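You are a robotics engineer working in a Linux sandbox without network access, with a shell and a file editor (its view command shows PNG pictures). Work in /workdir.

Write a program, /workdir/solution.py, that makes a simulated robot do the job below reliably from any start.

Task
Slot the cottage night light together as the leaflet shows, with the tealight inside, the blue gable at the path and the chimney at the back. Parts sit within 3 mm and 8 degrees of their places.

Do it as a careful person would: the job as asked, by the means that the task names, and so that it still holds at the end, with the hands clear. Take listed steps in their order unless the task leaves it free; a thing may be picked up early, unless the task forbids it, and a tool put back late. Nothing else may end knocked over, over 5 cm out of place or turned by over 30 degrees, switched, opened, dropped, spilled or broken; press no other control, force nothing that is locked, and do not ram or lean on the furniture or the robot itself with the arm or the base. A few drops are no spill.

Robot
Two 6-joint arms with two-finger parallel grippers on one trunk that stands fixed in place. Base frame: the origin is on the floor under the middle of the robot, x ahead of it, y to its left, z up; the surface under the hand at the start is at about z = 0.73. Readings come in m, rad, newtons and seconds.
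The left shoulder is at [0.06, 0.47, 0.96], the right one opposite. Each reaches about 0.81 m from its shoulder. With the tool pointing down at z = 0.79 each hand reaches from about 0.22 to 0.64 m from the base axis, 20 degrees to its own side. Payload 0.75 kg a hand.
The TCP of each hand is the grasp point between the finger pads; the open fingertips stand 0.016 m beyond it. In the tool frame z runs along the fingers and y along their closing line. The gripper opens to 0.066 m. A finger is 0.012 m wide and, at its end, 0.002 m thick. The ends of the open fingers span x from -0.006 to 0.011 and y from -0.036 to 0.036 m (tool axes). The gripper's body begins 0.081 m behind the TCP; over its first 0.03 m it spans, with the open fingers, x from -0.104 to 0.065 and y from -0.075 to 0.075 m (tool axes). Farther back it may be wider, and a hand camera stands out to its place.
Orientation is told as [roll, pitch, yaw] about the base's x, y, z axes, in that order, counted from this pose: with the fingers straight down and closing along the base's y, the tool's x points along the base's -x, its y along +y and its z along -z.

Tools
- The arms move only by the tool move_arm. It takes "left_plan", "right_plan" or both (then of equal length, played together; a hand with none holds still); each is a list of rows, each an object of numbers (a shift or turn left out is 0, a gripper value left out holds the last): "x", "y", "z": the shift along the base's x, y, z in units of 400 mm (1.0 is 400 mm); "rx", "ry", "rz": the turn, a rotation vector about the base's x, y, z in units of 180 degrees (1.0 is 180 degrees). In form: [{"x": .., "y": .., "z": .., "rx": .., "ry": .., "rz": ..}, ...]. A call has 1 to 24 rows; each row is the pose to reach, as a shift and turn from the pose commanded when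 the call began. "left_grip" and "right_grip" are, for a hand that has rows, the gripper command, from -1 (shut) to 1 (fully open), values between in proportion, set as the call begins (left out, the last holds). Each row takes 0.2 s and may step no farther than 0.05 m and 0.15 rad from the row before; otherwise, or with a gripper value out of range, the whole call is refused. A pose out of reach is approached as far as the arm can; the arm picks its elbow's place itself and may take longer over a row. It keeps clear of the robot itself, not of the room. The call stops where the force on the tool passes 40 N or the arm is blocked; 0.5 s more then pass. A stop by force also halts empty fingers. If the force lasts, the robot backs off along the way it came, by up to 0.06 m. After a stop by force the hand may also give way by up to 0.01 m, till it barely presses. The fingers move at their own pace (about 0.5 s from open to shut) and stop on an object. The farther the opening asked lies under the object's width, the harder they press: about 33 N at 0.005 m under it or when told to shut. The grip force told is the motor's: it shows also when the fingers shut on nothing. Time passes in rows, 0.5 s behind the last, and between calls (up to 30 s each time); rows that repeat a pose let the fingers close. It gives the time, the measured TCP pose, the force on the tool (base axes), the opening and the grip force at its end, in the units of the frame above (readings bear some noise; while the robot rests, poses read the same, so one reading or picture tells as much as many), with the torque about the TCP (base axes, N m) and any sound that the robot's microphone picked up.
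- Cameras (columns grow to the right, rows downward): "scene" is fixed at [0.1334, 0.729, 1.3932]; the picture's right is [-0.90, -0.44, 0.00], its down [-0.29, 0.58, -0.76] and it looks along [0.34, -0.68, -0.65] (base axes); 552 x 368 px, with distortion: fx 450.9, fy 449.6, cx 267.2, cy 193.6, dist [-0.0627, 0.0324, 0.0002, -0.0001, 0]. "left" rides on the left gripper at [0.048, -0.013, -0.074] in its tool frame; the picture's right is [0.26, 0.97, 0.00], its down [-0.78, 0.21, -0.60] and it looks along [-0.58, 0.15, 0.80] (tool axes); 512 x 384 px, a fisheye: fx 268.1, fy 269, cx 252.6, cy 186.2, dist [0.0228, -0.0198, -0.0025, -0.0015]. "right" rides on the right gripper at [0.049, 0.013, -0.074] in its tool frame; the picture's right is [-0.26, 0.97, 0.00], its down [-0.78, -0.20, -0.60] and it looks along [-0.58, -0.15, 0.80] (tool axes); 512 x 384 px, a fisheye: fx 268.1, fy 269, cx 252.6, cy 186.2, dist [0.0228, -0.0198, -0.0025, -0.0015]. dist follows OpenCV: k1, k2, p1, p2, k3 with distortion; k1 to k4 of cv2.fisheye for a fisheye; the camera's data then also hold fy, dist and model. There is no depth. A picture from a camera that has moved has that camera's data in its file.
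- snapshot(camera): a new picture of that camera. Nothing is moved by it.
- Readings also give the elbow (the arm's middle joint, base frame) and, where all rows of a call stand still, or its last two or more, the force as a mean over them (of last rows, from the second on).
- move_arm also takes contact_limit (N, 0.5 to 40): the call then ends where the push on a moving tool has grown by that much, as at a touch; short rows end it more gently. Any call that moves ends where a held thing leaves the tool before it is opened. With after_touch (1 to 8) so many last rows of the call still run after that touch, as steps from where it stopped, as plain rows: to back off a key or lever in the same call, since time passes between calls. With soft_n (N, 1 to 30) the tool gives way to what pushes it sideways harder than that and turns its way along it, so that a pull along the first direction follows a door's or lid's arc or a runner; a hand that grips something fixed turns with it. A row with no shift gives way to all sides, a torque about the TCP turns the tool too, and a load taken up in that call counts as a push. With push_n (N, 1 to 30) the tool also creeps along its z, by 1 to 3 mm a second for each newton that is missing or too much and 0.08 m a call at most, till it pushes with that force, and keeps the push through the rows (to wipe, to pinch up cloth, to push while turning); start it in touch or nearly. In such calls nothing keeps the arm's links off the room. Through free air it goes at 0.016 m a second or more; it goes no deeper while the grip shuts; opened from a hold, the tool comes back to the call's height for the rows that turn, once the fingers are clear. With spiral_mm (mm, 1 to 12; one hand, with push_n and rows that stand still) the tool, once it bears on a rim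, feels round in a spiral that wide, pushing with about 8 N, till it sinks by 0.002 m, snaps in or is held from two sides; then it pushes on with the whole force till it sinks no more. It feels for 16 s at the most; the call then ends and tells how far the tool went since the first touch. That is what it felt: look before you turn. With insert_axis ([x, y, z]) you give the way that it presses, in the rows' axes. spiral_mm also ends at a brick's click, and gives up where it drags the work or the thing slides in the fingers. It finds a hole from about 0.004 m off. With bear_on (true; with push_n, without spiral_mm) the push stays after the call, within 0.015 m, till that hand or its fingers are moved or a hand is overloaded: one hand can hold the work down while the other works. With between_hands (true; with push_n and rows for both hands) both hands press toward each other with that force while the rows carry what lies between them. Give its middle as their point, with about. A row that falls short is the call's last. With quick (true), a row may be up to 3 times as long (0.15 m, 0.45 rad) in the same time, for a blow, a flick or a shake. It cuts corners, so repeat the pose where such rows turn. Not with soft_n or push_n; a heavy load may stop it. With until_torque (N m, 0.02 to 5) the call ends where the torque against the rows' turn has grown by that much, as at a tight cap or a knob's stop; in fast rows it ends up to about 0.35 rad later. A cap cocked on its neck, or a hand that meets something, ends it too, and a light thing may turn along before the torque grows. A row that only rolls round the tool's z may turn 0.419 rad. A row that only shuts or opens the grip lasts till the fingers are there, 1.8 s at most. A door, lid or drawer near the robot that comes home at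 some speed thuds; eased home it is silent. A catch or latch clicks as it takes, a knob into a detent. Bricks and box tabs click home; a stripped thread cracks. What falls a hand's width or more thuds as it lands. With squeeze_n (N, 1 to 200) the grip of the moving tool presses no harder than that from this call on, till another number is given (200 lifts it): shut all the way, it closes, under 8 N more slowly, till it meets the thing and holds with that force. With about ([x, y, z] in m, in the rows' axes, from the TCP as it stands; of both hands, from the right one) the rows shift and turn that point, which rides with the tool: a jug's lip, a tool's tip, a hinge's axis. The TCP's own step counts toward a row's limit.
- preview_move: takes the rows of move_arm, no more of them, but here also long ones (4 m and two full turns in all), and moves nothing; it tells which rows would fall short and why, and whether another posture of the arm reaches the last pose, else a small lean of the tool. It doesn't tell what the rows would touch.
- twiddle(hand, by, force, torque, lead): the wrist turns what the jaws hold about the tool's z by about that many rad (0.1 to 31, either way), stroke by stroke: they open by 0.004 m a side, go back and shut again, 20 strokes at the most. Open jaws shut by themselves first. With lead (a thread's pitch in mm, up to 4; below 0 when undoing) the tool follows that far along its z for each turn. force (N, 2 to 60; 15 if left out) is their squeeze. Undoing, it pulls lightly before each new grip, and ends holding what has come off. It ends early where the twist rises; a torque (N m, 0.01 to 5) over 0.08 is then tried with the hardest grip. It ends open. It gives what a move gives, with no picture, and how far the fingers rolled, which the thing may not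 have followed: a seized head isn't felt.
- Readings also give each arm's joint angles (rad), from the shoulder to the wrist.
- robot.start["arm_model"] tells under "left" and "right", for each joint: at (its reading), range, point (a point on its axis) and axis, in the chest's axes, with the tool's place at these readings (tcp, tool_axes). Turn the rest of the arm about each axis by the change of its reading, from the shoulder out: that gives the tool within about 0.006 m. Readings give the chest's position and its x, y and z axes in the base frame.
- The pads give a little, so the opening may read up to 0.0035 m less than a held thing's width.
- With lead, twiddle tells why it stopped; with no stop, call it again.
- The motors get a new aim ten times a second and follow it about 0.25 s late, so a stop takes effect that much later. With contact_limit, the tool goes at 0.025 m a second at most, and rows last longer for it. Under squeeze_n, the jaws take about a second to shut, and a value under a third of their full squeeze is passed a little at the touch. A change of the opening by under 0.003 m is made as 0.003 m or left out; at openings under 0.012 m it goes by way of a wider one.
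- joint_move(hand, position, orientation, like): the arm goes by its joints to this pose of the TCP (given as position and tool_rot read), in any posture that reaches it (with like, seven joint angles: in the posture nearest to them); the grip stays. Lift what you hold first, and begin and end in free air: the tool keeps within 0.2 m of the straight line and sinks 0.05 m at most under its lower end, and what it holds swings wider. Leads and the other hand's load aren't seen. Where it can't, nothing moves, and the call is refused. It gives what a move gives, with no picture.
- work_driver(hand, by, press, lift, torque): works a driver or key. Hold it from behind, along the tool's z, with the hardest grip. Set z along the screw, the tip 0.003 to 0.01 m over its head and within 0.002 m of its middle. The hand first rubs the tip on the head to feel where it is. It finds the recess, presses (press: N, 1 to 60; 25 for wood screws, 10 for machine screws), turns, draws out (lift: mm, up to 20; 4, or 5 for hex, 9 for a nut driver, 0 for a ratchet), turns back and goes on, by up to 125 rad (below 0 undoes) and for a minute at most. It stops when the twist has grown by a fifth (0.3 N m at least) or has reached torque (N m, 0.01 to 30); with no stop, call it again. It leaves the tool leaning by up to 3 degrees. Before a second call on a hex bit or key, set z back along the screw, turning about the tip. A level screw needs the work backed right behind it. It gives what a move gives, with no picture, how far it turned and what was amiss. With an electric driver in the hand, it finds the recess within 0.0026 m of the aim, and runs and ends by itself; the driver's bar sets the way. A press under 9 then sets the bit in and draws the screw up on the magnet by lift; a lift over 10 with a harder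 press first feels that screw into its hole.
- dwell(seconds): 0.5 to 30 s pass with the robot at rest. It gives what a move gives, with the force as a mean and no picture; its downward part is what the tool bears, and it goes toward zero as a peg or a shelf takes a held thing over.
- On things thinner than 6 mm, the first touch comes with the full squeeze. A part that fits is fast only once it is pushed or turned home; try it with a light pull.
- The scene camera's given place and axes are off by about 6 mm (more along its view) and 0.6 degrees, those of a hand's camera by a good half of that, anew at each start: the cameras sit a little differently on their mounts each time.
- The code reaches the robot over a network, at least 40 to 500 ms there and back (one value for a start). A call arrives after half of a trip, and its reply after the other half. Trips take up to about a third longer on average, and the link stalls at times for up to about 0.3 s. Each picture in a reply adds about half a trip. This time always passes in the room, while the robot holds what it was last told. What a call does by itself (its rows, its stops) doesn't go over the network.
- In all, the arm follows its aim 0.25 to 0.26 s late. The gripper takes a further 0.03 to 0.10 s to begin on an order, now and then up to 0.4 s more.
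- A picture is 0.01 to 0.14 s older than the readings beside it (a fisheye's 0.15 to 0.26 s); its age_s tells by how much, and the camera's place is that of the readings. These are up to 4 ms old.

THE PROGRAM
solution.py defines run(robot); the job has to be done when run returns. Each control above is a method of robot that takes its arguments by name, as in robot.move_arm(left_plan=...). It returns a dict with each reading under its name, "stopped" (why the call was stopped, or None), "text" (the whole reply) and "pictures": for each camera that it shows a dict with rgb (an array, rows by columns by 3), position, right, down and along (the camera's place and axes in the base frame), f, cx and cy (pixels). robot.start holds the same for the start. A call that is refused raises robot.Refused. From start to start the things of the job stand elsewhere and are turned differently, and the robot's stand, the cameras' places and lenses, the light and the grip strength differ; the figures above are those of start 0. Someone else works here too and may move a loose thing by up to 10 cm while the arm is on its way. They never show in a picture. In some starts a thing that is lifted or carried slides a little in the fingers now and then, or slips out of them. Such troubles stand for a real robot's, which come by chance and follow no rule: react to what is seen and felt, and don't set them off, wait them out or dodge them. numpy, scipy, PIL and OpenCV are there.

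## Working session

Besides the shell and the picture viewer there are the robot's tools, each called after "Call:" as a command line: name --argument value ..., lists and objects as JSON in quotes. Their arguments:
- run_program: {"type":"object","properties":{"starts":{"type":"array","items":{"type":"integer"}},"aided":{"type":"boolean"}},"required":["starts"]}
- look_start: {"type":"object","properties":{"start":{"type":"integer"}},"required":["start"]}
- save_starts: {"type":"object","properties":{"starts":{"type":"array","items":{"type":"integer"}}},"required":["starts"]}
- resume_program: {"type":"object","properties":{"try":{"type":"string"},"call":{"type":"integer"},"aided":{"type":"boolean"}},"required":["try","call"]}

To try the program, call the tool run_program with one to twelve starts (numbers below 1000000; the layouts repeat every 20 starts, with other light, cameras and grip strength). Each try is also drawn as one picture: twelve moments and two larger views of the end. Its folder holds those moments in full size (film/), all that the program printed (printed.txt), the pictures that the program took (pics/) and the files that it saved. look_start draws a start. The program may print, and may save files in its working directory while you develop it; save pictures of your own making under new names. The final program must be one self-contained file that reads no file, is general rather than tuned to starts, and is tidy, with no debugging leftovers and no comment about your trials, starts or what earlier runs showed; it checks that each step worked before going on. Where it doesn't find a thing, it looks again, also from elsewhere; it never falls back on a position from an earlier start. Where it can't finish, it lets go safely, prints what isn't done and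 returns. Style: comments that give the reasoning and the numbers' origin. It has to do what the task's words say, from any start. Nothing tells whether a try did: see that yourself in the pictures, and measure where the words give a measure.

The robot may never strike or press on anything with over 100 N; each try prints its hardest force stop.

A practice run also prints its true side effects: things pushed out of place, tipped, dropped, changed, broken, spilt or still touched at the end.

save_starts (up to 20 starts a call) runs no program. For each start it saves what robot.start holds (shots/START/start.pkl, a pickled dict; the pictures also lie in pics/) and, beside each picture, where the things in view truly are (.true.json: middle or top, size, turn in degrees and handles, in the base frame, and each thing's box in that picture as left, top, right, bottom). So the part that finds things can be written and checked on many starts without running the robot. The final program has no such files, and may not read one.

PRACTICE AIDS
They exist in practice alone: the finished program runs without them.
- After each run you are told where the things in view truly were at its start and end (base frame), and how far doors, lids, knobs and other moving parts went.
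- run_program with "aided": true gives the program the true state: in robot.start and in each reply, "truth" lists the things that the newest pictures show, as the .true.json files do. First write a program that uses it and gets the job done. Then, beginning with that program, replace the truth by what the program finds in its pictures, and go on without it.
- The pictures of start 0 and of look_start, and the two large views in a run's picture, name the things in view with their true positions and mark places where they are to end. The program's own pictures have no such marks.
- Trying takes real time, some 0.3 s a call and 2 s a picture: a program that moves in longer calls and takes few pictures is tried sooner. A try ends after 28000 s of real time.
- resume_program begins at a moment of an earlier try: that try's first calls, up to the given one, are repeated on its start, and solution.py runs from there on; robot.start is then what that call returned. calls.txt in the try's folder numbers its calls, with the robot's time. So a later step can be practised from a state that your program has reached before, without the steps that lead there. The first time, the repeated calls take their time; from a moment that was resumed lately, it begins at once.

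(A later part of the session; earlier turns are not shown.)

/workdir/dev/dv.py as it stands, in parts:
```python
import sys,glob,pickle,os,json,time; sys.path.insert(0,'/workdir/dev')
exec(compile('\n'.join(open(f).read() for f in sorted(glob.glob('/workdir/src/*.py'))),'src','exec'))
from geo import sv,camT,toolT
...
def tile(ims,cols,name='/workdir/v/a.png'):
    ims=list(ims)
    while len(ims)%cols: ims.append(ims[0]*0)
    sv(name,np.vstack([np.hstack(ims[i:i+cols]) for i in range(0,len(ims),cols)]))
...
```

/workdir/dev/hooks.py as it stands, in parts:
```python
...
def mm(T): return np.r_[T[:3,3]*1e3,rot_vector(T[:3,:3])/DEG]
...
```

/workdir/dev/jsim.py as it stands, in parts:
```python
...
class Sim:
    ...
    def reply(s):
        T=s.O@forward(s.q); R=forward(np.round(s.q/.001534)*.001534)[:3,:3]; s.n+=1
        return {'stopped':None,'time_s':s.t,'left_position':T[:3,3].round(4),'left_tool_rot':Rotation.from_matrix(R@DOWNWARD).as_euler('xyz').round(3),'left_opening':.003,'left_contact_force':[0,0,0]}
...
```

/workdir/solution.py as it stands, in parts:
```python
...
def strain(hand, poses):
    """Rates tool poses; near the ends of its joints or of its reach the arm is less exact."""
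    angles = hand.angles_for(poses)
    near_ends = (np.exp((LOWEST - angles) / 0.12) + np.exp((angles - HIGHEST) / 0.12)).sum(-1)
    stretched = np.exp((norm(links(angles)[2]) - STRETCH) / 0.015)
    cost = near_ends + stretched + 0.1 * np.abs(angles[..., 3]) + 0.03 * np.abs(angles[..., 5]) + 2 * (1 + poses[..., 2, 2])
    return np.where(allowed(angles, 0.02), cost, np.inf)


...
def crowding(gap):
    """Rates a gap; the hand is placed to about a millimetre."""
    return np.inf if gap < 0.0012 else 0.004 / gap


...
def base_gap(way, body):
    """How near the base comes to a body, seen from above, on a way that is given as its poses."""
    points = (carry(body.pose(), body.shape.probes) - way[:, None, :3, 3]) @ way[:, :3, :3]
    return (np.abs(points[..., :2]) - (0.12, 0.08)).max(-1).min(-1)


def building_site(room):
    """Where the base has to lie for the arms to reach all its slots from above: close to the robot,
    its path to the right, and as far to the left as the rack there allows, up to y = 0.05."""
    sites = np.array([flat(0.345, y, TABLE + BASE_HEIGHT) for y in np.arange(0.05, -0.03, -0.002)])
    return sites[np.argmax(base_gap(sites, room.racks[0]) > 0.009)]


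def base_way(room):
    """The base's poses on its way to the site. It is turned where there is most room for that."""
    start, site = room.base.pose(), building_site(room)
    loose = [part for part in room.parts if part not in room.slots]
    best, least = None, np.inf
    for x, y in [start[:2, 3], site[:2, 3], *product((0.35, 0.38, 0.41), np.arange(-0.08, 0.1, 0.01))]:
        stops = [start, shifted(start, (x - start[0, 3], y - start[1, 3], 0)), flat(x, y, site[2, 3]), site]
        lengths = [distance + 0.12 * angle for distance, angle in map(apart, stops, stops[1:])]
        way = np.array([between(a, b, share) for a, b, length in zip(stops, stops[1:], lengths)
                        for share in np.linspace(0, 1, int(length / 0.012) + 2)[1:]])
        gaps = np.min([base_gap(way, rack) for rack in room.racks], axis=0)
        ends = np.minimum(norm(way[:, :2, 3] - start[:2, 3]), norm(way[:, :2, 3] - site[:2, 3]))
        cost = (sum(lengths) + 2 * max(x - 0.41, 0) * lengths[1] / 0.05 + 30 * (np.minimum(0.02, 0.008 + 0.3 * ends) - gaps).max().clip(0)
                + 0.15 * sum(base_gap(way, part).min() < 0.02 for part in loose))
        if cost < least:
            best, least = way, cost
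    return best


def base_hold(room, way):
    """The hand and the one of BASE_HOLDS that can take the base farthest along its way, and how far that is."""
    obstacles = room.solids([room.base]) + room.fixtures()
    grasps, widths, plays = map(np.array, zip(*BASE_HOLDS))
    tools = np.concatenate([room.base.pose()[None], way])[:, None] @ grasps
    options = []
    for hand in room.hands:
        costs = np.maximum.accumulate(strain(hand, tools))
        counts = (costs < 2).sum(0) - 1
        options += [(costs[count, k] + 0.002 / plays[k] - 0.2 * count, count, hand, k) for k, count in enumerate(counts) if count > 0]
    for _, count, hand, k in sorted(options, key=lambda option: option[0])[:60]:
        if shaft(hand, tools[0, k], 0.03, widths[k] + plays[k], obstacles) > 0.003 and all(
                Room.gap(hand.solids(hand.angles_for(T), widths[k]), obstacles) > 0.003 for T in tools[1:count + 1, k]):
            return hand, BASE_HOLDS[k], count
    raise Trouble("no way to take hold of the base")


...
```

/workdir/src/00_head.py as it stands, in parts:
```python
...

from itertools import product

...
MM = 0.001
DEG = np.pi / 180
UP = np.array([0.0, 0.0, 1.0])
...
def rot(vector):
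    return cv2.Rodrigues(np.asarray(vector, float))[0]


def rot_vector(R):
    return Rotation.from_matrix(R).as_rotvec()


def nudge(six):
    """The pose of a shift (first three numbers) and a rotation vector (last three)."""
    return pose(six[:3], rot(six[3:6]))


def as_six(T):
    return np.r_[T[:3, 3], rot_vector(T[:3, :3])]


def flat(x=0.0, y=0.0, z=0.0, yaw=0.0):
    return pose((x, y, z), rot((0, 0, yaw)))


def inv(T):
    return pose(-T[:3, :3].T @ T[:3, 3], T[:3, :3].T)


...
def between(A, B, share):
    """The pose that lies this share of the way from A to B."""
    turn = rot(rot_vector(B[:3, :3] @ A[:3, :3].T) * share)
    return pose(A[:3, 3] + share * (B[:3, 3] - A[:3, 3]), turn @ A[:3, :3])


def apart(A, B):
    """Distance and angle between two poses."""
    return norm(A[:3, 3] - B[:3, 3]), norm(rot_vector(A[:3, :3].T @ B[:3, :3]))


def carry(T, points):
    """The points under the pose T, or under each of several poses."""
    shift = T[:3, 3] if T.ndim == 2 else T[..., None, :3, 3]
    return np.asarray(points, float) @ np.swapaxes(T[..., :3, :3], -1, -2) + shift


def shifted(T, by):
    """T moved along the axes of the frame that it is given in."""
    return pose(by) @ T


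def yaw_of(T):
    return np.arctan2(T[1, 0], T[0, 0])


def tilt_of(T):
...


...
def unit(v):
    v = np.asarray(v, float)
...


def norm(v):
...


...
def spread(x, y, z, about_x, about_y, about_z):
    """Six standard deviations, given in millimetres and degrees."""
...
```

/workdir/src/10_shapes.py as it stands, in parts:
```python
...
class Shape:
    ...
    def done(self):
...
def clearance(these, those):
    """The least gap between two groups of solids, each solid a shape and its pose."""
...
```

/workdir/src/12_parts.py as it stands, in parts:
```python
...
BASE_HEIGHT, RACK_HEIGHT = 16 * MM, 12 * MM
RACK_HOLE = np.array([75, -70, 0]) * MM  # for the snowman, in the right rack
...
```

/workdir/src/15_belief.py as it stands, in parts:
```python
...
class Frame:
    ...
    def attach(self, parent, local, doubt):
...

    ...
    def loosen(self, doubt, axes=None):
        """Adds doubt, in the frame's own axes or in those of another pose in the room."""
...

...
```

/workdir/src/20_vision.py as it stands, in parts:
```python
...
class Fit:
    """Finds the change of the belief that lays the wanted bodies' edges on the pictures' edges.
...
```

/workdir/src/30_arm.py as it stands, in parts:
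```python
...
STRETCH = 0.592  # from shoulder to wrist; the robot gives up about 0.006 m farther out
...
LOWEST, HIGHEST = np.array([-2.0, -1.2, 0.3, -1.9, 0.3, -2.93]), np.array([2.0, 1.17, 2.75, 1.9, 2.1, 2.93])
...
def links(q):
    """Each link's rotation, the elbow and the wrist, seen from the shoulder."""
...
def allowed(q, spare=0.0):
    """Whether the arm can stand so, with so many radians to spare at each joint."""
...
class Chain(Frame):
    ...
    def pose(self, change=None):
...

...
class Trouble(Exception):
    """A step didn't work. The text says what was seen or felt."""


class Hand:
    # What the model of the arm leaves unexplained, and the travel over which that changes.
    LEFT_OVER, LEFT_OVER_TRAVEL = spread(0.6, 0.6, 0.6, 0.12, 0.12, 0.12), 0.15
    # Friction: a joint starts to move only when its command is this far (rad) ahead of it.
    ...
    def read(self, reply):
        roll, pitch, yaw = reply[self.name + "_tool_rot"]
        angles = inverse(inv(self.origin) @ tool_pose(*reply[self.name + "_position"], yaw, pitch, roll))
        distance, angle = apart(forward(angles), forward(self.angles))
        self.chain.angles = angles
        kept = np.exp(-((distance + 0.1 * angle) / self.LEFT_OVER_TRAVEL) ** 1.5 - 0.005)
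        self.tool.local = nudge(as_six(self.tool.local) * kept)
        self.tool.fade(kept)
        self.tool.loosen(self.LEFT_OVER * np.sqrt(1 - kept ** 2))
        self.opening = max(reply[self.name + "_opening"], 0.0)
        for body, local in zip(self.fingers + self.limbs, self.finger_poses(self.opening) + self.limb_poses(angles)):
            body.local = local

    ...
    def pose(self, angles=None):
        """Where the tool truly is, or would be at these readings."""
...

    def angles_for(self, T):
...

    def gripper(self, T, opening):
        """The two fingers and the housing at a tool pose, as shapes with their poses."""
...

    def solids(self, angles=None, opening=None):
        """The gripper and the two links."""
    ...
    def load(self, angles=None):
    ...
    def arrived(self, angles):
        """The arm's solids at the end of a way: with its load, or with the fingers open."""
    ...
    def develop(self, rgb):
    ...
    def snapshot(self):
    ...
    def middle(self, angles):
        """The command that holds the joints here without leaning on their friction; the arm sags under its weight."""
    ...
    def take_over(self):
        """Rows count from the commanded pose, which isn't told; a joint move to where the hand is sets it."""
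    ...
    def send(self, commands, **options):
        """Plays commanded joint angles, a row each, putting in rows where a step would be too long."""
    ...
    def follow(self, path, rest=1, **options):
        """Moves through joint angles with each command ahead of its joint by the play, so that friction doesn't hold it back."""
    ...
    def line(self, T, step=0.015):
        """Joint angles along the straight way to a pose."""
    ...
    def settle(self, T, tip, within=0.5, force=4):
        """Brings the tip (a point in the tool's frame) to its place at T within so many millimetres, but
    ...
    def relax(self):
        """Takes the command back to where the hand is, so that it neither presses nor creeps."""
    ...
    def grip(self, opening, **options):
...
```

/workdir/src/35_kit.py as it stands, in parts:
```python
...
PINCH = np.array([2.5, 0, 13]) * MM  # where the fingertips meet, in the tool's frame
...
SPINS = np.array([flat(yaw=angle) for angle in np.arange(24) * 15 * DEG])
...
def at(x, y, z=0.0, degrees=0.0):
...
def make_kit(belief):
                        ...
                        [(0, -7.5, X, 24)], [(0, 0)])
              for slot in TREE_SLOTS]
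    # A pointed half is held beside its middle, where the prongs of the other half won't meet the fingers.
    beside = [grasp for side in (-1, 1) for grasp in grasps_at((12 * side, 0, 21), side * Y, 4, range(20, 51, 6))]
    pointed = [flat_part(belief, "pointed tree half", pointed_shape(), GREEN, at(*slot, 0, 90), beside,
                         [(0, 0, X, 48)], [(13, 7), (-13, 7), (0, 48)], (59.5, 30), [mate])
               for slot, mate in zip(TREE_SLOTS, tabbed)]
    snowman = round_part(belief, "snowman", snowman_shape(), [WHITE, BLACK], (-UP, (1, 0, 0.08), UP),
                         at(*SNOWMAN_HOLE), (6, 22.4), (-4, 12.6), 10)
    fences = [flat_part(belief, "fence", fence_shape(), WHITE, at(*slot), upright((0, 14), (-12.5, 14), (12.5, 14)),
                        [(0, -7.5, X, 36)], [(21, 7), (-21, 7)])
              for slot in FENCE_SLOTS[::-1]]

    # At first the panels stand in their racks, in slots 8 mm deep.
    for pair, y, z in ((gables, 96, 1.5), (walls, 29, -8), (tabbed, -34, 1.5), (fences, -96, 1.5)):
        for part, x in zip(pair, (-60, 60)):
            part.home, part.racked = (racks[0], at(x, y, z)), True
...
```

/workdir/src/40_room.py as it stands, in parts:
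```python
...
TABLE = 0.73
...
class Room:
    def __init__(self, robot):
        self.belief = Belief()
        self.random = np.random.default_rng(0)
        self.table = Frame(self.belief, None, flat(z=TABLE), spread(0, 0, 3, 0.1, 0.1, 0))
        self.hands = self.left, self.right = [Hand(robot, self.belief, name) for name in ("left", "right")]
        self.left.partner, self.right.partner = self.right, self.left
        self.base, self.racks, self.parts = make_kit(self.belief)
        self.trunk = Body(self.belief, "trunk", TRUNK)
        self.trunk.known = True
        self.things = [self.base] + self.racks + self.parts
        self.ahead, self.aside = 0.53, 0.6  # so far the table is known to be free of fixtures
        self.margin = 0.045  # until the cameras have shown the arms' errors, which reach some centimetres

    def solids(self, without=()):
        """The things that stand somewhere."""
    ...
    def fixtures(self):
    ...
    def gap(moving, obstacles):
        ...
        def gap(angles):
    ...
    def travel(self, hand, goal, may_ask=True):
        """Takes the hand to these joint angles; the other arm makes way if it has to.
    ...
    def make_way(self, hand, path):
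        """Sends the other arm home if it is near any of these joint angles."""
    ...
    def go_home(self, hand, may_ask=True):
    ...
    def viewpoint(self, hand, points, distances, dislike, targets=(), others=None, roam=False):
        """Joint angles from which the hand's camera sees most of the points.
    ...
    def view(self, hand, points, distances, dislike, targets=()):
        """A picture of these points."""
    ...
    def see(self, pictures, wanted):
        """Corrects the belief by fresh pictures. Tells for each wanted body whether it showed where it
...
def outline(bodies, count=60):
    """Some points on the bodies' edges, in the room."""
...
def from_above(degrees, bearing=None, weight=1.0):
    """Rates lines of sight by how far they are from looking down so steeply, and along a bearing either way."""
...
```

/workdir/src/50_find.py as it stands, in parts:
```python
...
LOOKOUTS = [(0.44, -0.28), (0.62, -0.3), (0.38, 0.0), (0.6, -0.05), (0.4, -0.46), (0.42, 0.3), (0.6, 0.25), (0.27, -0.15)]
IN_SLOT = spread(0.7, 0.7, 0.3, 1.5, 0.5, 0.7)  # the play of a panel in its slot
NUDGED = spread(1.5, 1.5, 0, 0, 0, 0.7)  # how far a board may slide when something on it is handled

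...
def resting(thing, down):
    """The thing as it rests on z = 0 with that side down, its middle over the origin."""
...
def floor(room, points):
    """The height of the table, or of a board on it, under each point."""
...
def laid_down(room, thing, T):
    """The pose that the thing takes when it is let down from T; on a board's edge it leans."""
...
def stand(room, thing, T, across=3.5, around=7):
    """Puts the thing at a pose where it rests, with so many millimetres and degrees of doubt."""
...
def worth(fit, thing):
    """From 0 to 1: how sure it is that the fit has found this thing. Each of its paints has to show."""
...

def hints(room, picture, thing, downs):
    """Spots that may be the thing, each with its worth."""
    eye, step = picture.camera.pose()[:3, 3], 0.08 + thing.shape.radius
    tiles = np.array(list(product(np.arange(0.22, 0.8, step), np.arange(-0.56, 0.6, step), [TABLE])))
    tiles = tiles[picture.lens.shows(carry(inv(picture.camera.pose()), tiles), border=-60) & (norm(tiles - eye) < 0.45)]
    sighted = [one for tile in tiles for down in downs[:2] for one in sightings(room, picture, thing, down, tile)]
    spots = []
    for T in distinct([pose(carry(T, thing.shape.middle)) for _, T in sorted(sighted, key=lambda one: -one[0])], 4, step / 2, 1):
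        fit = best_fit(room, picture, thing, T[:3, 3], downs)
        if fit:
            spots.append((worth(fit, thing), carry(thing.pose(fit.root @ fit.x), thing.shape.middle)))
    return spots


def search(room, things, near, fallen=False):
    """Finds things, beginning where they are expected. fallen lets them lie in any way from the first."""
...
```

```bash
cd /workdir; sed -i 's/(6, 22.4), (-4, 12.6), 10)/(6, 22.4), (-7, 12.6), 10)/' src/35_kit.py
cat > src/60_plan.py <<'E'


# ---------------------------------------------------------------------------------------------
# Planning: which hand holds a thing how, so that it can both take it and set it down
# ---------------------------------------------------------------------------------------------

HOVER = 0.014  # how far above a thing the fingertips pause for a look
CARRIED = 0.022  # and how far above its mates a part does, which may have slid in the fingers


def strain(hand, poses, upright=2):
    """Rates tool poses; near the ends of its joints or of its reach the arm is less exact."""
    angles = hand.angles_for(poses)
    near_ends = (np.exp((LOWEST - angles) / 0.12) + np.exp((angles - HIGHEST) / 0.12)).sum(-1)
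    stretched = np.exp((norm(links(angles)[2]) - STRETCH) / 0.015)
    cost = near_ends + stretched + 0.1 * np.abs(angles[..., 3]) + 0.03 * np.abs(angles[..., 5]) + upright * (1 + poses[..., 2, 2])
    return np.where(allowed(angles, 0.02), cost, np.inf)


def tools_of(grasps):
    return np.array([grasp.tool for grasp in grasps]).reshape(-1, 4, 4)


def way_out(thing, T, grasp, axial=False):
    """The way by which the fingers come to the thing at T and leave it, and how long that is up to the hovering.

    It is as near to straight up as their closing line allows; for a makeshift grasp it is their own axis.
    """
    tool = T @ grasp.tool
    way = -tool[:3, 2] if axial or grasp.makeshift else unit(UP - tool[2, 1] * tool[:3, 1])
    return way, ((carry(T, thing.shape.corners) - carry(tool, PINCH)) @ way).max() + HOVER


def shaft(hand, tool, way, length, opening, obstacles):
    """The least gap around the hand on a straight way from a tool pose; -1 if it can't go that way."""
    path = hand.angles_for(np.array([shifted(tool, far * way) for far in np.linspace(0, length, int(length / 0.015) + 2)]))
    if not allowed(path, 0.01).all():
        return -1.0
    return min(Room.gap(hand.solids(angles, opening), obstacles) for angles in path)


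def crowding(gap):
    """Rates a gap; the hand is placed to about a millimetre."""
    return np.inf if gap < 0.0011 else 0.004 / gap


def room_to_put(room, hand, part, grasp, goal):
    way, length = way_out(part, goal, grasp)
    return shaft(hand, goal @ grasp.tool, way, max(length, part.entry + CARRIED), grasp.opening, room.solids([part]) + room.fixtures())


def off_centre(grasps):
    """Held beside its middle, a part turns more easily."""
    return 12 * norm(carry(tools_of(grasps), [PINCH])[:, 0, :2])


def choose(room, part, goals=None, dislike=0):
    """The hand, the grasp and the one of the goals (poses of the part, with a cost for each) that suit best, or None.

    Without goals it is only to be picked up, to be passed to the other hand.
    """
    start, obstacles = part.pose(), room.solids([part]) + room.fixtures()
    askew = np.abs((start @ tools_of(part.grasps))[:, 2, 1])  # of the closing line; best is level
    grasps = [grasp for grasp, slope in zip(part.grasps, askew) if slope < 0.75 and (goals is None or not grasp.makeshift)]
    if not grasps or goals is not None and not len(goals):
        return None
    takes = start @ tools_of(grasps)
    costs = np.array([strain(hand, takes) + 3 * np.abs(takes[:, 2, 1]) for hand in room.hands])[:, None]
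    if goals is None:
        costs += [0 if grasp.makeshift else 2 for grasp in grasps]
    else:
        usable = np.isfinite(costs).any((0, 1))
        grasps, takes, costs = [grasp for grasp, use in zip(grasps, usable) if use], takes[usable], costs[..., usable]
        puts = np.array(goals)[:, None] @ tools_of(grasps)
        costs = costs + [strain(hand, puts) for hand in room.hands] + off_centre(grasps) + np.reshape(dislike, (-1, 1))
    costs += room.random.uniform(0, 0.3 * part.failures, costs.shape)  # after a failure, try it another way
    checked = {}

    def once(hand, tool, gap):
        key = hand, tuple(tool.round(4).ravel())  # a round part has the same tool poses many times over
        if key not in checked:
            checked[key] = crowding(gap())
        return checked[key]

    best, least = None, np.inf
    for index in np.argsort(costs, axis=None):
        h, g, k = np.unravel_index(index, costs.shape)
        hand, grasp, cost = room.hands[h], grasps[k], costs[h, g, k]
        if cost >= least - 0.2 or len(checked) > (400 if best is None else 60):
            break
        cost += once(hand, takes[k], lambda: shaft(hand, takes[k], *way_out(part, start, grasp), grasp.opening, obstacles))
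        if cost < least and goals is not None:
            cost += once(hand, puts[g, k], lambda: room_to_put(room, hand, part, grasp, goals[g]))
        if cost < least:
            best, least = (hand, grasp, g), cost
    return best


def best_goal(room, hand, part, grasp, goals):
    """Which of the goals the hand can best take the part to with this grasp, or None.

    A gap may be a millimetre narrower here than it had to be when the grasp was chosen.
    """
    costs = strain(hand, np.array(goals).reshape(-1, 4, 4) @ grasp.tool)
    costs[np.argsort(costs)[24:]] = np.inf
    for g in np.nonzero(np.isfinite(costs))[0]:
        costs[g] += crowding(room_to_put(room, hand, part, grasp, goals[g]) + 0.001)
    return np.argmin(costs) if np.isfinite(costs).any() else None


def seats(room, part):
    return room.base.pose() @ part.seat @ part.twins


def slotting_grasps(room, hand, part):
    """The grasps with which this hand can slot the part in, best first."""
    grasps, goals = [grasp for grasp in part.grasps if not grasp.makeshift], seats(room, part)
    costs = strain(hand, goals[:, None] @ tools_of(grasps)) + off_centre(grasps)
    for k in np.argsort(costs.min(0))[:np.isfinite(costs.min(0)).sum()]:
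        if room_to_put(room, hand, part, grasps[k], goals[np.argmin(costs[:, k])]) > 0.002:
            yield grasps[k]


def share(hand, part, first, second):
    """Whether two hands can hold the part with these grasps, and each come and go along its fingers."""
    def sweep(grasp):
        way, length = way_out(part, np.eye(4), grasp, axial=True)
        return [solid for far in (0, length / 2, length) for solid in hand.gripper(shifted(grasp.tool, far * way), grasp.opening)]
    return all(clearance(sweep(moving), hand.gripper(still.tool, still.width)) > 0.004 for moving, still in ((first, second), (second, first)))


def meeting(room, giver, grasp):
    """A pose in the air at which the other hand can take the held part with this grasp, or None."""
    part, taker, count = giver.held, giver.partner, 6000
    poses = np.tile(np.eye(4), (count, 1, 1))
    poses[:, :3, :3] = Rotation.from_quat(room.random.normal(size=(count, 4))).as_matrix()
    poses[:, :3, 3] = room.random.uniform((0.3, -0.1, 0.8), (0.47, 0.1, 1.0), (count, 3)) - poses[:, :3, :3] @ part.shape.middle
    legs = [(hand, its, *way_out(part, np.eye(4), its, axial=True)) for hand, its in ((giver, giver.grasp), (taker, grasp))]
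    costs = sum(strain(hand, poses @ shifted(its.tool, far * way), 0) for hand, its, way, length in legs for far in (0, length + 0.01))
    costs += 8 * poses[:, 2, 3]  # low down, a fall does least harm
    obstacles = room.solids() + room.fixtures()
    for T in poses[np.argsort(costs)[:min(40, np.isfinite(costs).sum())]]:
        arms = [[solid for far in (0, length) for solid in hand.solids(hand.angles_for(T @ shifted(its.tool, far * way)), its.opening)]
                for hand, its, way, length in legs]
        if room.gap(arms[0] + arms[1] + [(part.shape, T)], obstacles) > 0.02 and all(
                clearance(one[3:5] + one[8:], other) > 0.02 for one, other in (arms, arms[::-1])):
            return T
    return None


def passing(room, giver):
    """The grasp with which the other hand should take over the held part, and where.

    If it can't slot the part in with any that is free, it holds it so that the giver can take it back.
    """
    part, taker = giver.held, giver.partner
    direct = (grasp for grasp in slotting_grasps(room, taker, part) if share(giver, part, giver.grasp, grasp))
    wanted = [grasp for hand in (giver, taker) for grasp in islice(slotting_grasps(room, hand, part), 0, 40, 8)]
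    spare = [grasp for grasp in room.random.permutation(part.grasps) if grasp.makeshift]
    relayed = (grasp for grasp in spare if share(giver, part, giver.grasp, grasp) and any(share(giver, part, grasp, last) for last in wanted))
    for grasp in chain(islice(direct, 12), islice(relayed, 30)):
        T = meeting(room, giver, grasp)
        if T is not None:
            return grasp, T
    raise Trouble(f"no way to pass the {part.name} to the other hand")


def base_gap(way, body):
    """How near the base comes to a body, seen from above, on a way that is given as its poses."""
    points = (carry(body.pose(), body.shape.probes) - way[:, None, :3, 3]) @ way[:, :3, :3]
    return (np.abs(points[..., :2]) - (0.12, 0.08)).max(-1).min(-1)


def building_site(room):
    """Where the base has to lie for the arms to reach all its slots from above: close to the robot,
    its path to the right, and as far to the left as the rack there allows, up to y = 0.05."""
    sites = np.array([flat(0.345, y, TABLE + BASE_HEIGHT) for y in np.arange(0.05, -0.03, -0.002)])
    return sites[np.argmax(base_gap(sites, room.racks[0]) > 0.009)]


def loose_parts(room):
    return [part for part in room.parts if part.known and not (part.racked or part.seated or any(hand.held is part for hand in room.hands))]


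def base_way(room):
    """The base's poses on its way to the site. It is turned where there is most room for that."""
    start, site = room.base.pose(), building_site(room)
    best, least = None, np.inf
    for x, y in [start[:2, 3], site[:2, 3], *product((0.35, 0.38, 0.41), np.arange(-0.08, 0.1, 0.01))]:
        stops = [start, shifted(start, (x - start[0, 3], y - start[1, 3], 0)), flat(x, y, site[2, 3]), site]
        lengths = [distance + 0.12 * angle for distance, angle in map(apart, stops, stops[1:])]
        way = np.array([between(a, b, share) for a, b, length in zip(stops, stops[1:], lengths)
                        for share in np.linspace(0, 1, int(length / 0.012) + 2)[1:]])
        gaps = np.min([base_gap(way, rack) for rack in room.racks], axis=0)
        ends = np.minimum(norm(way[:, :2, 3] - start[:2, 3]), norm(way[:, :2, 3] - site[:2, 3]))
        cost = (sum(lengths) + 2 * max(x - 0.41, 0) * lengths[1] / 0.05 + 30 * (np.minimum(0.02, 0.008 + 0.3 * ends) - gaps).max().clip(0)
                + 0.15 * sum(base_gap(way, part).min() < 0.02 for part in loose_parts(room)))
        if cost < least:
            best, least = way, cost
    return best


def base_hold(room, way):
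    """The free hand and the grasp that can take the base farthest along its way, and how far that is."""
    base, obstacles = room.base, room.solids([room.base]) + room.fixtures()
    tools = np.concatenate([base.pose()[None], way])[:, None] @ tools_of(base.grasps)
    options = []
    for hand in room.hands:
        costs = np.maximum.accumulate(strain(hand, tools))
        counts = (costs < 2).sum(0) - 1
        options += [(costs[count, k] + 0.002 / (grasp.opening - grasp.width) - 0.2 * count + room.random.uniform(0, 0.3 * base.failures),
                     count, hand, k) for k, (grasp, count) in enumerate(zip(base.grasps, counts)) if count > 0 and not hand.held]
    for _, count, hand, k in sorted(options, key=lambda option: option[0])[:60]:
        grasp = base.grasps[k]
        if shaft(hand, tools[0, k], UP, 0.03, grasp.opening, obstacles) > 0.003 and all(
                Room.gap(hand.solids(hand.angles_for(T), grasp.width), obstacles) > 0.004 for T in tools[1:count + 1, k]):
            return hand, grasp, count
    raise Trouble("no way to take hold of the base")


def parking_spots(room, part, way):
    """Poses for a part that can stand by itself: on level ground, off the base's way and apart from all else.
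    Gives them with a cost, for little room around them and for a hard way on to the seat."""
    rest = resting(part, -UP)
    rim = carry(rest, part.shape.corners) * (1, 1, 0)
    rim = rim[ConvexHull(rim[:, :2]).vertices]
    rim = np.vstack([rim + 0.008 * unit(rim), 0.5 * rim])
    spots = np.array([flat(x, y) @ spin for x, y in product(np.arange(0.3, 0.62, 0.02), np.arange(-0.46, 0.2, 0.02))
                      for spin in (SPINS[:1] if part.round else SPINS)])
    points = carry(spots, rim)
    heights = floor(room, points.reshape(-1, 3)).reshape(len(spots), -1)
    free = (np.ptp(heights, axis=1) == 0) & (points[..., 0].min(1) > 0.28)  # the table's edge may be at 0.265
    free &= norm(carry(room.racks[1].pose(), RACK_HOLE)[:2] - spots[:, :2, 3]) > norm(rim).max() + 0.004
    for T in way:
        free &= (np.abs(carry(inv(T), points)[..., :2]) > (0.14, 0.1)).any(-1).all(-1)
    spots[:, 2, 3] = heights[:, 0]
    spots = spots[free] @ rest
    tools, goals = tools_of(grasp for grasp in part.grasps if not grasp.makeshift), building_site(room) @ part.seat @ part.twins
    onward = np.min([(strain(hand, spots[:, None] @ tools) + strain(hand, goals[:, None] @ tools).min(0)).min(1) for hand in room.hands], axis=0)
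    order = np.argsort(onward)[:min(400, np.isfinite(onward).sum())]
    others = room.solids([part] + room.racks) + room.fixtures()
    gaps = np.array([clearance([(part.shape, T)], others) for T in spots[order]]).clip(1e-6)
    costs = onward[order] + np.where(gaps > 0.015, 0.03 / gaps, np.inf)
    best = np.argsort(costs)[:min(30 if part.round else 150, np.isfinite(costs).sum())]
    return (spots[order[best], None] @ part.twins).reshape(-1, 4, 4), np.repeat(costs[best], len(part.twins))
E
cat > src/65_work.py <<'E'


# ---------------------------------------------------------------------------------------------
# Taking hold of things, passing them on, and moving the base
# ---------------------------------------------------------------------------------------------

GRIPPED = spread(1.5, 0.15, 1.5, 0.3, 2, 0.3)  # in the tool's axes: the fingers centre and square what they hold
SLID = spread(4, 0.1, 4, 0.2, 6, 0.2)  # how far it may slide between them while it is carried


def look(room, hands, wanted):
    """Corrects the belief by a picture from each of these hands; tells which of the wanted things showed."""
    for hand in hands:
        hand.relax()
    return room.see([hand.snapshot() for hand in hands], wanted + [finger for hand in hands for finger in hand.fingers])


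def withdraw(hand, length, way=UP):
    """Straight up or out, and slowly over the first 0.012 m, where slots and fingers are still engaged."""
    start = hand.pose()
    lengths = np.unique(np.minimum(np.r_[0.003, 0.006, 0.009, np.arange(0.012, length + 0.01, 0.01)], length))
    path = hand.angles_for(np.array([shifted(start, far * way) for far in lengths]))
    path = path[np.logical_and.accumulate(allowed(path, -0.04))]
    if len(path):
        hand.follow(path)


def come_down(room, hand, thing, grasp):
    """Brings the fingers to the grasp, after a look from just before it whether the thing is still there."""
    offered = hand.partner.held is thing
    obstacles = room.solids() + room.fixtures() + (hand.partner.solids() + hand.partner.load() if offered else [])
    way, length = way_out(thing, thing.pose(), grasp, offered)
    hovers = hand.angles_for(np.array([shifted(thing.pose() @ grasp.tool, far * way) for far in np.arange(length, 0.16, 0.005)]))
    hover = next((angles for angles in hovers if allowed(angles) and room.gap(hand.arrived(angles), obstacles) > 0.008), None)
    if hover is None:
        raise Trouble(f"no room to open the fingers above the {thing.name}")
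    room.travel(hand, hover, may_ask=not offered)
    if not look(room, room.hands if offered else [hand], [thing]).get(thing):
        thing.known = offered
        raise Trouble(f"the {thing.name} isn't where it was")
    tool = thing.pose() @ grasp.tool
    way, length = way_out(thing, thing.pose(), grasp, offered)
    hand.grip(grasp.opening)
    hand.follow(hand.line(shifted(tool, (length - 0.005) * way)))
    hand.settle(shifted(tool, (length - 0.01) * way), PINCH, 0.6)
    if length > 0.024:
        hand.follow(hand.line(shifted(tool, 0.005 * way), 0.008))
    hand.settle(tool, PINCH, 0.8)
    if grasp.makeshift and not offered:  # a panel that lies flat needs the fingertips right on the ground
        hand.settle(shifted(tool, -0.003 * way), PINCH, 0.8, force=2.5)
    if (hand.pose() - tool)[:3, 3] @ way > (0.001 if grasp.makeshift and not offered else 0.003):
        withdraw(hand, length, way)
        raise Trouble(f"the fingers met something on their way to the {thing.name}")


def holds(hand):
    """The pads give by up to 0.0035 m; plywood of 0.004 m reads as about 0.003 m."""
    return hand.opening > max(hand.grasp.width - 0.004, 0.0012)


def let_go(hand, thing, axial=False):
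    way, length = way_out(thing, thing.pose(), hand.grasp, axial)
    hand.relax()
    hand.grip(max(hand.grasp.opening, hand.opening + 0.003))
    hand.held = None
    withdraw(hand, length, way)


def take(room, hand, thing, grasp):
    """Comes down on a thing and grips it; from then on it rides with the tool."""
    come_down(room, hand, thing, grasp)
    hand.relax()
    hand.grip(0)
    hand.grasp, found = grasp, hand.opening
    if not holds(hand) or found > grasp.width + 0.002:
        let_go(hand, thing, hand.partner.held is thing)
        thing.loosen(NUDGED)
        raise Trouble(f"the fingers closed to {found / MM:.0f} mm on the {thing.name}")
    off = as_six(inv(hand.pose()) @ thing.pose() @ grasp.tool)
    thing.attach(hand.tool, nudge(off * (1, 0, 1, 0, 1, 0)) @ inv(grasp.tool), np.zeros(6))
    thing.loosen(GRIPPED, hand.pose())


def engaged(room, part):
    """Whether the part is past the last gate of its seat."""
    place = (inv(room.base.pose() @ part.seat) @ part.pose())[:3, 3]
    return norm(place[:2]) < 0.008 and place[2] < part.gates[-1] - 0.003


def pick(room, hand, part, grasp):
    take(room, hand, part, grasp)
    hand.held = part
    if part.racked:
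        part.racked = False
        part.home[0].loosen(NUDGED)
    if not engaged(room, part):  # one that only sits askew is set straight where it is
        withdraw(hand, 0.03)


def check_hold(room, hand):
    """Looks how far the held part has slid in the fingers."""
    part = hand.held
    part.loosen(SLID, hand.pose())
    if not look(room, [hand], [part]).get(part, True):
        raise Trouble(f"the {part.name} doesn't show in the fingers")


def set_down(room, hand, goal):
    part = hand.held
    room.travel(hand, hand.angles_for(shifted(goal, 0.03 * UP) @ inv(part.local)))
    check_hold(room, hand)
    for height in (0.012, 0.004, -0.006):
        hand.settle(shifted(goal, height * UP) @ inv(part.local), carry(part.local, part.shape.middle), 1, force=2.5)
    stand(room, part, shifted(goal, (part.pose() - goal)[:3, 3] * (1, 1, 0)), 2, 3)
    let_go(hand, part)


def hand_over(room, giver):
    """The other hand takes the held part, in a way that brings it nearer to being slotted in."""
    part, taker = giver.held, giver.partner
    grasp, T = passing(room, giver)
    room.travel(giver, giver.angles_for(T @ inv(part.local)))
    part.loosen(SLID, giver.pose())
    take(room, taker, part, grasp)
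    taker.held = part
    let_go(giver, part, axial=True)
    room.go_home(giver, may_ask=False)


def drag_base(room, way):
    """Slides the base along its way, as far as one hold allows."""
    base = room.base
    hand, grasp, count = base_hold(room, way)
    room.make_way(hand, hand.angles_for(way[:count] @ grasp.tool))
    take(room, hand, base, grasp)
    path = hand.angles_for(way[:count] @ inv(base.local))
    try:
        hand.follow([angles for a, b in zip([hand.angles, *path], path) for angles in ((a + b) / 2, b)], rest=2)
        for _ in range(3):
            # The arm is soft and stays behind by what the base's friction takes, so it is led on by that.
            if apart(base.pose(), way[count - 1])[0] > 0.002:
                hand.send([hand.command + 0.9 * (path[-1] - hand.angles)] * 2)
    finally:
        stand(room, base, flat(*base.pose()[:2, 3], TABLE + BASE_HEIGHT, yaw_of(base.pose())))
        base.loosen(spread(0, 0, 0, 0, 0, 4), hand.pose())  # it turns between the fingertips
        let_go(hand, base)
        base.known = still_there(room, base)


# ---------------------------------------------------------------------------------------------
# Slotting a part in
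# ---------------------------------------------------------------------------------------------

# The lead-ins of tabs and slots forgive about 1.4 mm. Where that isn't enough, these offsets are tried in turn.
PECKS = [(0, 0), (0, 0), (0.7, 0.7), (-0.7, -0.7), (0.7, -0.7), (-0.7, 0.7), (0, 1.5), (0, -1.5)]


def aim(room, part, height):
    """Where the part has to be at this height above its seat. Its mates lean a little in their slots;
    it goes with them on the way in, and draws them straight at the end."""
    T = shifted(room.base.pose() @ part.seat, height * UP)
    offs = [carry(mate.pose() @ inv(room.base.pose() @ mate.seat), T[:3, 3]) - T[:3, 3] for mate in part.mates]
    return shifted(T, np.mean(offs, axis=0) * (1, 1, 0)) if offs and height > 0 else T


def foot(part):
    """The middle of the part's lowest edge, in its own frame."""
    return part.shape.corners[:, 2].min() * UP * (part.name != "roof")


def misfit(room, part):
    """How far the part is from its place, as a share of the 3 mm and 8 degrees that are allowed."""
    T = inv(room.base.pose() @ part.seat) @ part.pose()
    angle = tilt_of(T) if part.round else norm(rot_vector(T[:3, :3]))
    return max(norm(carry(T, part.shape.middle) - part.shape.middle) / 0.003, angle / (8 * DEG))


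def post_watcher(room, hand, part):
    """Sets the other hand's camera where it sees the part go in; tells which hands can look."""
    tools = [aim(room, part, height) @ inv(part.local) for height in (0, part.entry + CARRIED)]
    others = [solid for T in tools for solid in hand.solids(hand.angles_for(T))]
    points = part.shape.points[::len(part.shape.points) // 40 + 1]
    points = np.vstack([carry(aim(room, part, height), points) for height in (0, part.entry)])
    bearing = aim(room, part, 0)[:3, :3] @ rot((35 + 50 * part.failures) * DEG * UP) @ X  # after a failure, from another side
    for distances in ((0.12, 0.2), (0.2, 0.32)):
        angles = room.viewpoint(hand.partner, points, distances, from_above(30, bearing, 0.5), [room.base], others)
        if angles is not None:
            room.travel(hand.partner, angles, may_ask=False)
            return room.hands
    return [hand]


def slot_in(room, hand):
    base, part = room.base, hand.held
    gates = [] if engaged(room, part) else part.gates
    if len(gates):
        room.travel(hand, hand.angles_for(aim(room, part, part.entry + CARRIED) @ inv(part.local)))
    hands = post_watcher(room, hand, part)

    def height():
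        return (carry(inv(base.pose()) @ part.pose(), foot(part)) - carry(part.seat, foot(part)))[2]

    def bring(level, aside=(0, 0), force=4):
        goal = aim(room, part, level) @ at(*aside)
        hand.settle(goal @ inv(part.local), carry(part.local, foot(part)), force=force)

    def watch(doubt):
        """A look, after allowing for what a touch may have shifted."""
        part.loosen(doubt, hand.pose())
        base.loosen(0.3 * NUDGED)
        for mate in part.mates:
            mate.loosen(0.5 * IN_SLOT)
        seen = look(room, hands, [part, base, *part.mates])
        for thing in (base, part):
            if not seen.get(thing):
                thing.known = thing is hand.held
                raise Trouble(f"the {thing.name} doesn't show where it should")

    watch(SLID if len(gates) else GRIPPED)
    for gate in gates:
        bring(gate + 0.005)
        for aside in PECKS:
            watch(0.5 * GRIPPED)
            bring(gate + 0.002, aside)
            bring(gate - 0.005, aside)
            if height() < gate - 0.003:
                break
            withdraw(hand, gate + 0.005 - height())
        else:
            raise Trouble(f"the {part.name} doesn't go in")
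    for force in (3.5, 6, 10):  # no harder than it takes: the harder the arm presses, the more it pushes aside
        bring(-0.002, force=force)
        watch(GRIPPED)
        if height() < 0.0013:
            break
    else:
        raise Trouble(f"the {part.name} sticks {height() / MM:.0f} mm above its place")
    part.attach(base, part.seat, IN_SLOT)
    part.seated = True
    let_go(hand, part)
    watch(np.zeros(6))
    if misfit(room, part) > 0.7:
        raise Trouble(f"the {part.name} sits askew")
E
cat > src/70_job.py <<'E'


# ---------------------------------------------------------------------------------------------
# The job
# ---------------------------------------------------------------------------------------------

PATIENCE = 6  # so many steps may fail for one part


def wake_up(room):
    """The fingers in the first pictures show how each camera sits on its mount."""
    for hand in room.hands:
        room.see([hand.develop(hand.robot.start["pictures"][hand.name]["rgb"])], hand.fingers)
        hand.take_over()
    for hand in room.hands:
        hand.follow(hand.line(shifted(hand.pose(), (0, 0.06 * hand.side, 0))))
        room.see([hand.snapshot()], hand.fingers)


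def survey(room):
    """Finds everything, and learns the errors of the arms and their cameras on the way."""
    room.go_home(room.right)
    search(room, [room.base], (0.46, 0.04))
    for hand, rack in zip(room.hands, room.racks):
        # The base's slots make it the best mark; each view has the wrist at other angles.
        for turn in range(5):
            bearing = rot(turn * 72 * DEG * UP) @ X
            points = outline([room.base])
            angles = room.viewpoint(hand, points, (0.2, 0.28), from_above((75, 45)[turn % 2], bearing), roam=True)
            if angles is not None:
                room.travel(hand, angles)
                room.see([hand.snapshot()], [room.base] + hand.fingers)
        search(room, [rack], (0.42, 0.32 * hand.side))
        room.go_home(hand)
    search(room, [part for part in room.parts if not part.racked], LOOKOUTS[0])
    room.margin, room.surveyed = 0.014, True


def find_again(room, thing):
    """Looks for a thing that didn't show in its place; a panel in a rack may have gone with the rack."""
    thing.known = still_there(room, thing)
    if not thing.known:
        if thing.racked and not still_there(room, thing.home[0]):
            thing = thing.home[0]
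        thing.racked = thing.seated = False
        search(room, [thing], thing.middle(), fallen=True)


def inspect(room):
    """Looks the work over from all round. What is missing or askew has to be done again."""
    parts = [part for part in room.parts if part.seated]
    for part in parts:
        part.loosen(KNOCKED)
    room.base.loosen(NUDGED)
    verdicts = []
    for turn in range(4 if parts else 0):
        hand, bearing = room.hands[turn % 2], rot((45 + 90 * (turn // 2)) * DEG * UP) @ X
        picture = room.view(hand, outline(parts), (0.2, 0.28), from_above(35, bearing), parts)
        verdicts.append(room.see([picture], [room.base] + parts))
    for part in parts:
        seen = [verdict[part] for verdict in verdicts if part in verdict]
        part.known = any(seen) or not seen
    askew = [part for part in parts if part.known and misfit(room, part) > 0.7 + 0.05 * part.failures]
    if askew and all(part.known for part in parts):
        # A part that others are slotted onto is set straight by the last of them; the pot is too loose for that.
        part = [part for part in parts if part is askew[0] or askew[0] in part.mates and not part.round][-1]
        part.seated = False
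        askew[0].failures += 1
        if askew[0].failures > PATIENCE:
            raise Hopeless(f"the {askew[0].name} stays askew")
    room.inspected = all(part.known and part.seated for part in parts)


def park(room, part, way):
    """Takes a part to a free spot, from which it can go on to its seat; tells whether that could be done."""
    goals, dislike = parking_spots(room, part, way)
    plan = choose(room, part, goals, dislike)
    if plan:
        hand, grasp, k = plan
        pick(room, hand, part, grasp)
        set_down(room, hand, goals[k])
    return bool(plan)


def fetch(room, part):
    """Picks the part up to slot it in. Failing that it is moved to a better spot, or picked up in any way."""
    plan = choose(room, part, seats(room, part))
    if not plan and not part.home and not engaged(room, part) and park(room, part, room.base.pose()[None]):
        return
    plan = plan or choose(room, part)
    if not plan:
        raise Trouble(f"no way to take hold of the {part.name}")
    pick(room, plan[0], part, plan[1])


def put_away(room, hand):
    """Puts the held part back into its rack or onto a free spot."""
    part = hand.held
    goals = part.home[0].pose() @ part.home[1] @ part.twins if part.home else parking_spots(room, part, base_way(room))[0]
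    k = best_goal(room, hand, part, hand.grasp, goals)
    if k is None:
        return hand_over(room, hand)
    set_down(room, hand, goals[k])


def deliver(room, hand):
    """Slots the held part in, or passes it on if that can't be done with this grasp."""
    part = hand.held
    k = None if hand.grasp.makeshift else best_goal(room, hand, part, hand.grasp, seats(room, part))
    if k is None:
        return hand_over(room, hand)
    if not engaged(room, part):
        part.seat = part.seat @ part.twins[k]
    slot_in(room, hand)


def bring_base(room):
    """One step toward having the base at its site."""
    way = base_way(room)
    for part in loose_parts(room):
        if base_gap(way, part).min() < 0.02:
            if not park(room, part, way):
                raise Trouble(f"the {part.name} is in the way of the base")
            return
    drag_base(room, way)


def next_step(room, part):
    """Does what is needed next to get this part into its place; part is None when all are in."""
    if not room.surveyed:
        return survey(room)
    holder = next((hand for hand in room.hands if hand.held), None)
    lost = [thing for thing in room.things if not thing.known]
    distance, angle = apart(room.base.pose(), building_site(room))
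    begun = any(other.seated for other in room.parts)  # then the base is only brought back if it has gone far
    astray = distance > (0.025 if begun else 0.012) or angle > (12 if begun else 5) * DEG
    if lost:
        find_again(room, lost[0])
    elif holder:
        (deliver if holder.held is part and not astray else put_away)(room, holder)
    elif not room.inspected:
        inspect(room)
    elif astray:
        bring_base(room)
    else:
        fetch(room, part)


def recover(room):
    """After a step went wrong: notes what has been dropped, and draws the hands up out of whatever they are in."""
    for hand in room.hands:
        part = hand.held
        if part and not holds(hand):
            hand.held = None
            if part.parent is hand.tool:
                part.attach(room.table, inv(room.table.pose()) @ laid_down(room, part, part.pose()), np.zeros(6))
                part.known = False
        if not hand.held and hand.squeeze > 5:
            hand.grip(max(hand.opening + 0.004, 0.012))
        for height in np.arange(0, 0.1, 0.01):
            angles = hand.angles_for(shifted(hand.pose(), height * UP))
            if room.gap(hand.solids(angles) + hand.load(angles), room.solids()) > 0.008:
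                break
        if height:
            withdraw(hand, height)


def build(room):
    troubled = False
    for _ in range(12 * len(room.parts)):
        part = next((part for part in room.parts if not part.seated), None)
        if part is None and room.inspected:
            return
        try:
            if troubled:
                recover(room)
            troubled = False
            next_step(room, part)
            if part is room.parts[-1] and part.seated:
                room.inspected = False
        except Trouble as trouble:
            print(trouble)
            troubled, room.inspected = True, False
            culprit = part or room.base
            culprit.failures += 1
            if culprit.failures > PATIENCE:
                raise Hopeless(f"too many tries failed for the {culprit.name}") from None
    raise Hopeless("the steps lead nowhere")


def leave(room):
    """Lets go safely of what is still held, and takes the hands away from the work."""
    for _ in range(4):
        try:
            recover(room)
            for hand in room.hands:
                if hand.held:
                    put_away(room, hand)
            if not any(hand.held for hand in room.hands):
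                for hand in room.hands:
                    room.go_home(hand)
                return
        except Trouble as trouble:
            print(trouble)


def run(robot):
    room = Room(robot)
    try:
        wake_up(room)
        build(room)
        print("The night light is put together.")
    except (Trouble, Hopeless) as reason:
        print(f"Not done, as {reason}. Not in place:", ", ".join(part.name for part in room.parts if not part.seated))
    leave(room)
E
python - <<'E'
def sub(f,a,b):
    s=open('/workdir/src/'+f).read(); assert s.count(a)>=1,(f,a); open('/workdir/src/'+f,'w').write(s.replace(a,b))
sub('00_head.py','from itertools import product','from itertools import chain, islice, product')
sub('30_arm.py','''    """A step didn't work. The text says what was seen or felt."""
''','''    """A step didn't work. The text says what was seen or felt."""


class Hopeless(Exception):
    """There is no use in trying again."""
''')
sub('30_arm.py','''        self.opening = max(reply[self.name + "_opening"], 0.0)
''','''        self.opening, self.squeeze = max(reply[self.name + "_opening"], 0.0), reply[self.name + "_grasp_force"]
''')
sub('40_room.py','''which reach some centimetres
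''','''which reach some centimetres
        self.surveyed, self.inspected = False, True
''')
sub('50_find.py','''NUDGED = spread''','''KNOCKED = spread(1.2, 1.2, 1, 1.5, 1.5, 1.5)  # how far a touch may shift a part that is in its place
NUDGED = spread''')
sub('50_find.py','''def hints(room''','''def still_there(room, thing):
    """Looks at the thing's last place from up to three sides."""
    hand = room.left if thing.middle()[1] > 0.02 else room.right
    size, start = thing.shape.radius, room.random.uniform(0, np.pi)
    for turn, steep in enumerate((70, 35, 45) if thing not in room.parts else (45, 35, 70)):
        bearing = rot((start + turn * 60 * DEG) * UP) @ X
        picture = room.view(hand, outline([thing]), (0.12 + 0.6 * size, 0.16 + size), from_above(steep, bearing), [thing])
        if worth(Fit([picture], [thing]), thing) > 0.55 and room.see([picture], [thing]).get(thing):
            return True
        thing.loosen(KNOCKED)
    return False


def hints(room''')
E
sed -i 's/    return all(clearance(sweep(moving)/    return all(clearance(sweep(moving)/' src/60_plan.py; grep -n "share" src/*.py | grep -v "^src/20\|^src/00" | cut -c1-140
```

```text
src/60_plan.py:124:def share(hand, part, first, second):
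src/60_plan.py:157:    direct = (grasp for grasp in slotting_grasps(room, taker, part) if share(giver, part, giver.grasp, grasp))
src/60_plan.py:160:    relayed = (grasp for grasp in spare if share(giver, part, giver.grasp, grasp) and any(share(giver, part, grasp, last)
src/60_plan.py:192:        way = np.array([between(a, b, share) for a, b, length in zip(stops, stops[1:], lengths)
src/60_plan.py:193:                        for share in np.linspace(0, 1, int(length / 0.012) + 2)[1:]])
src/65_work.py:172:    """How far the part is from its place, as a share of the 3 mm and 8 degrees that are allowed."""
```

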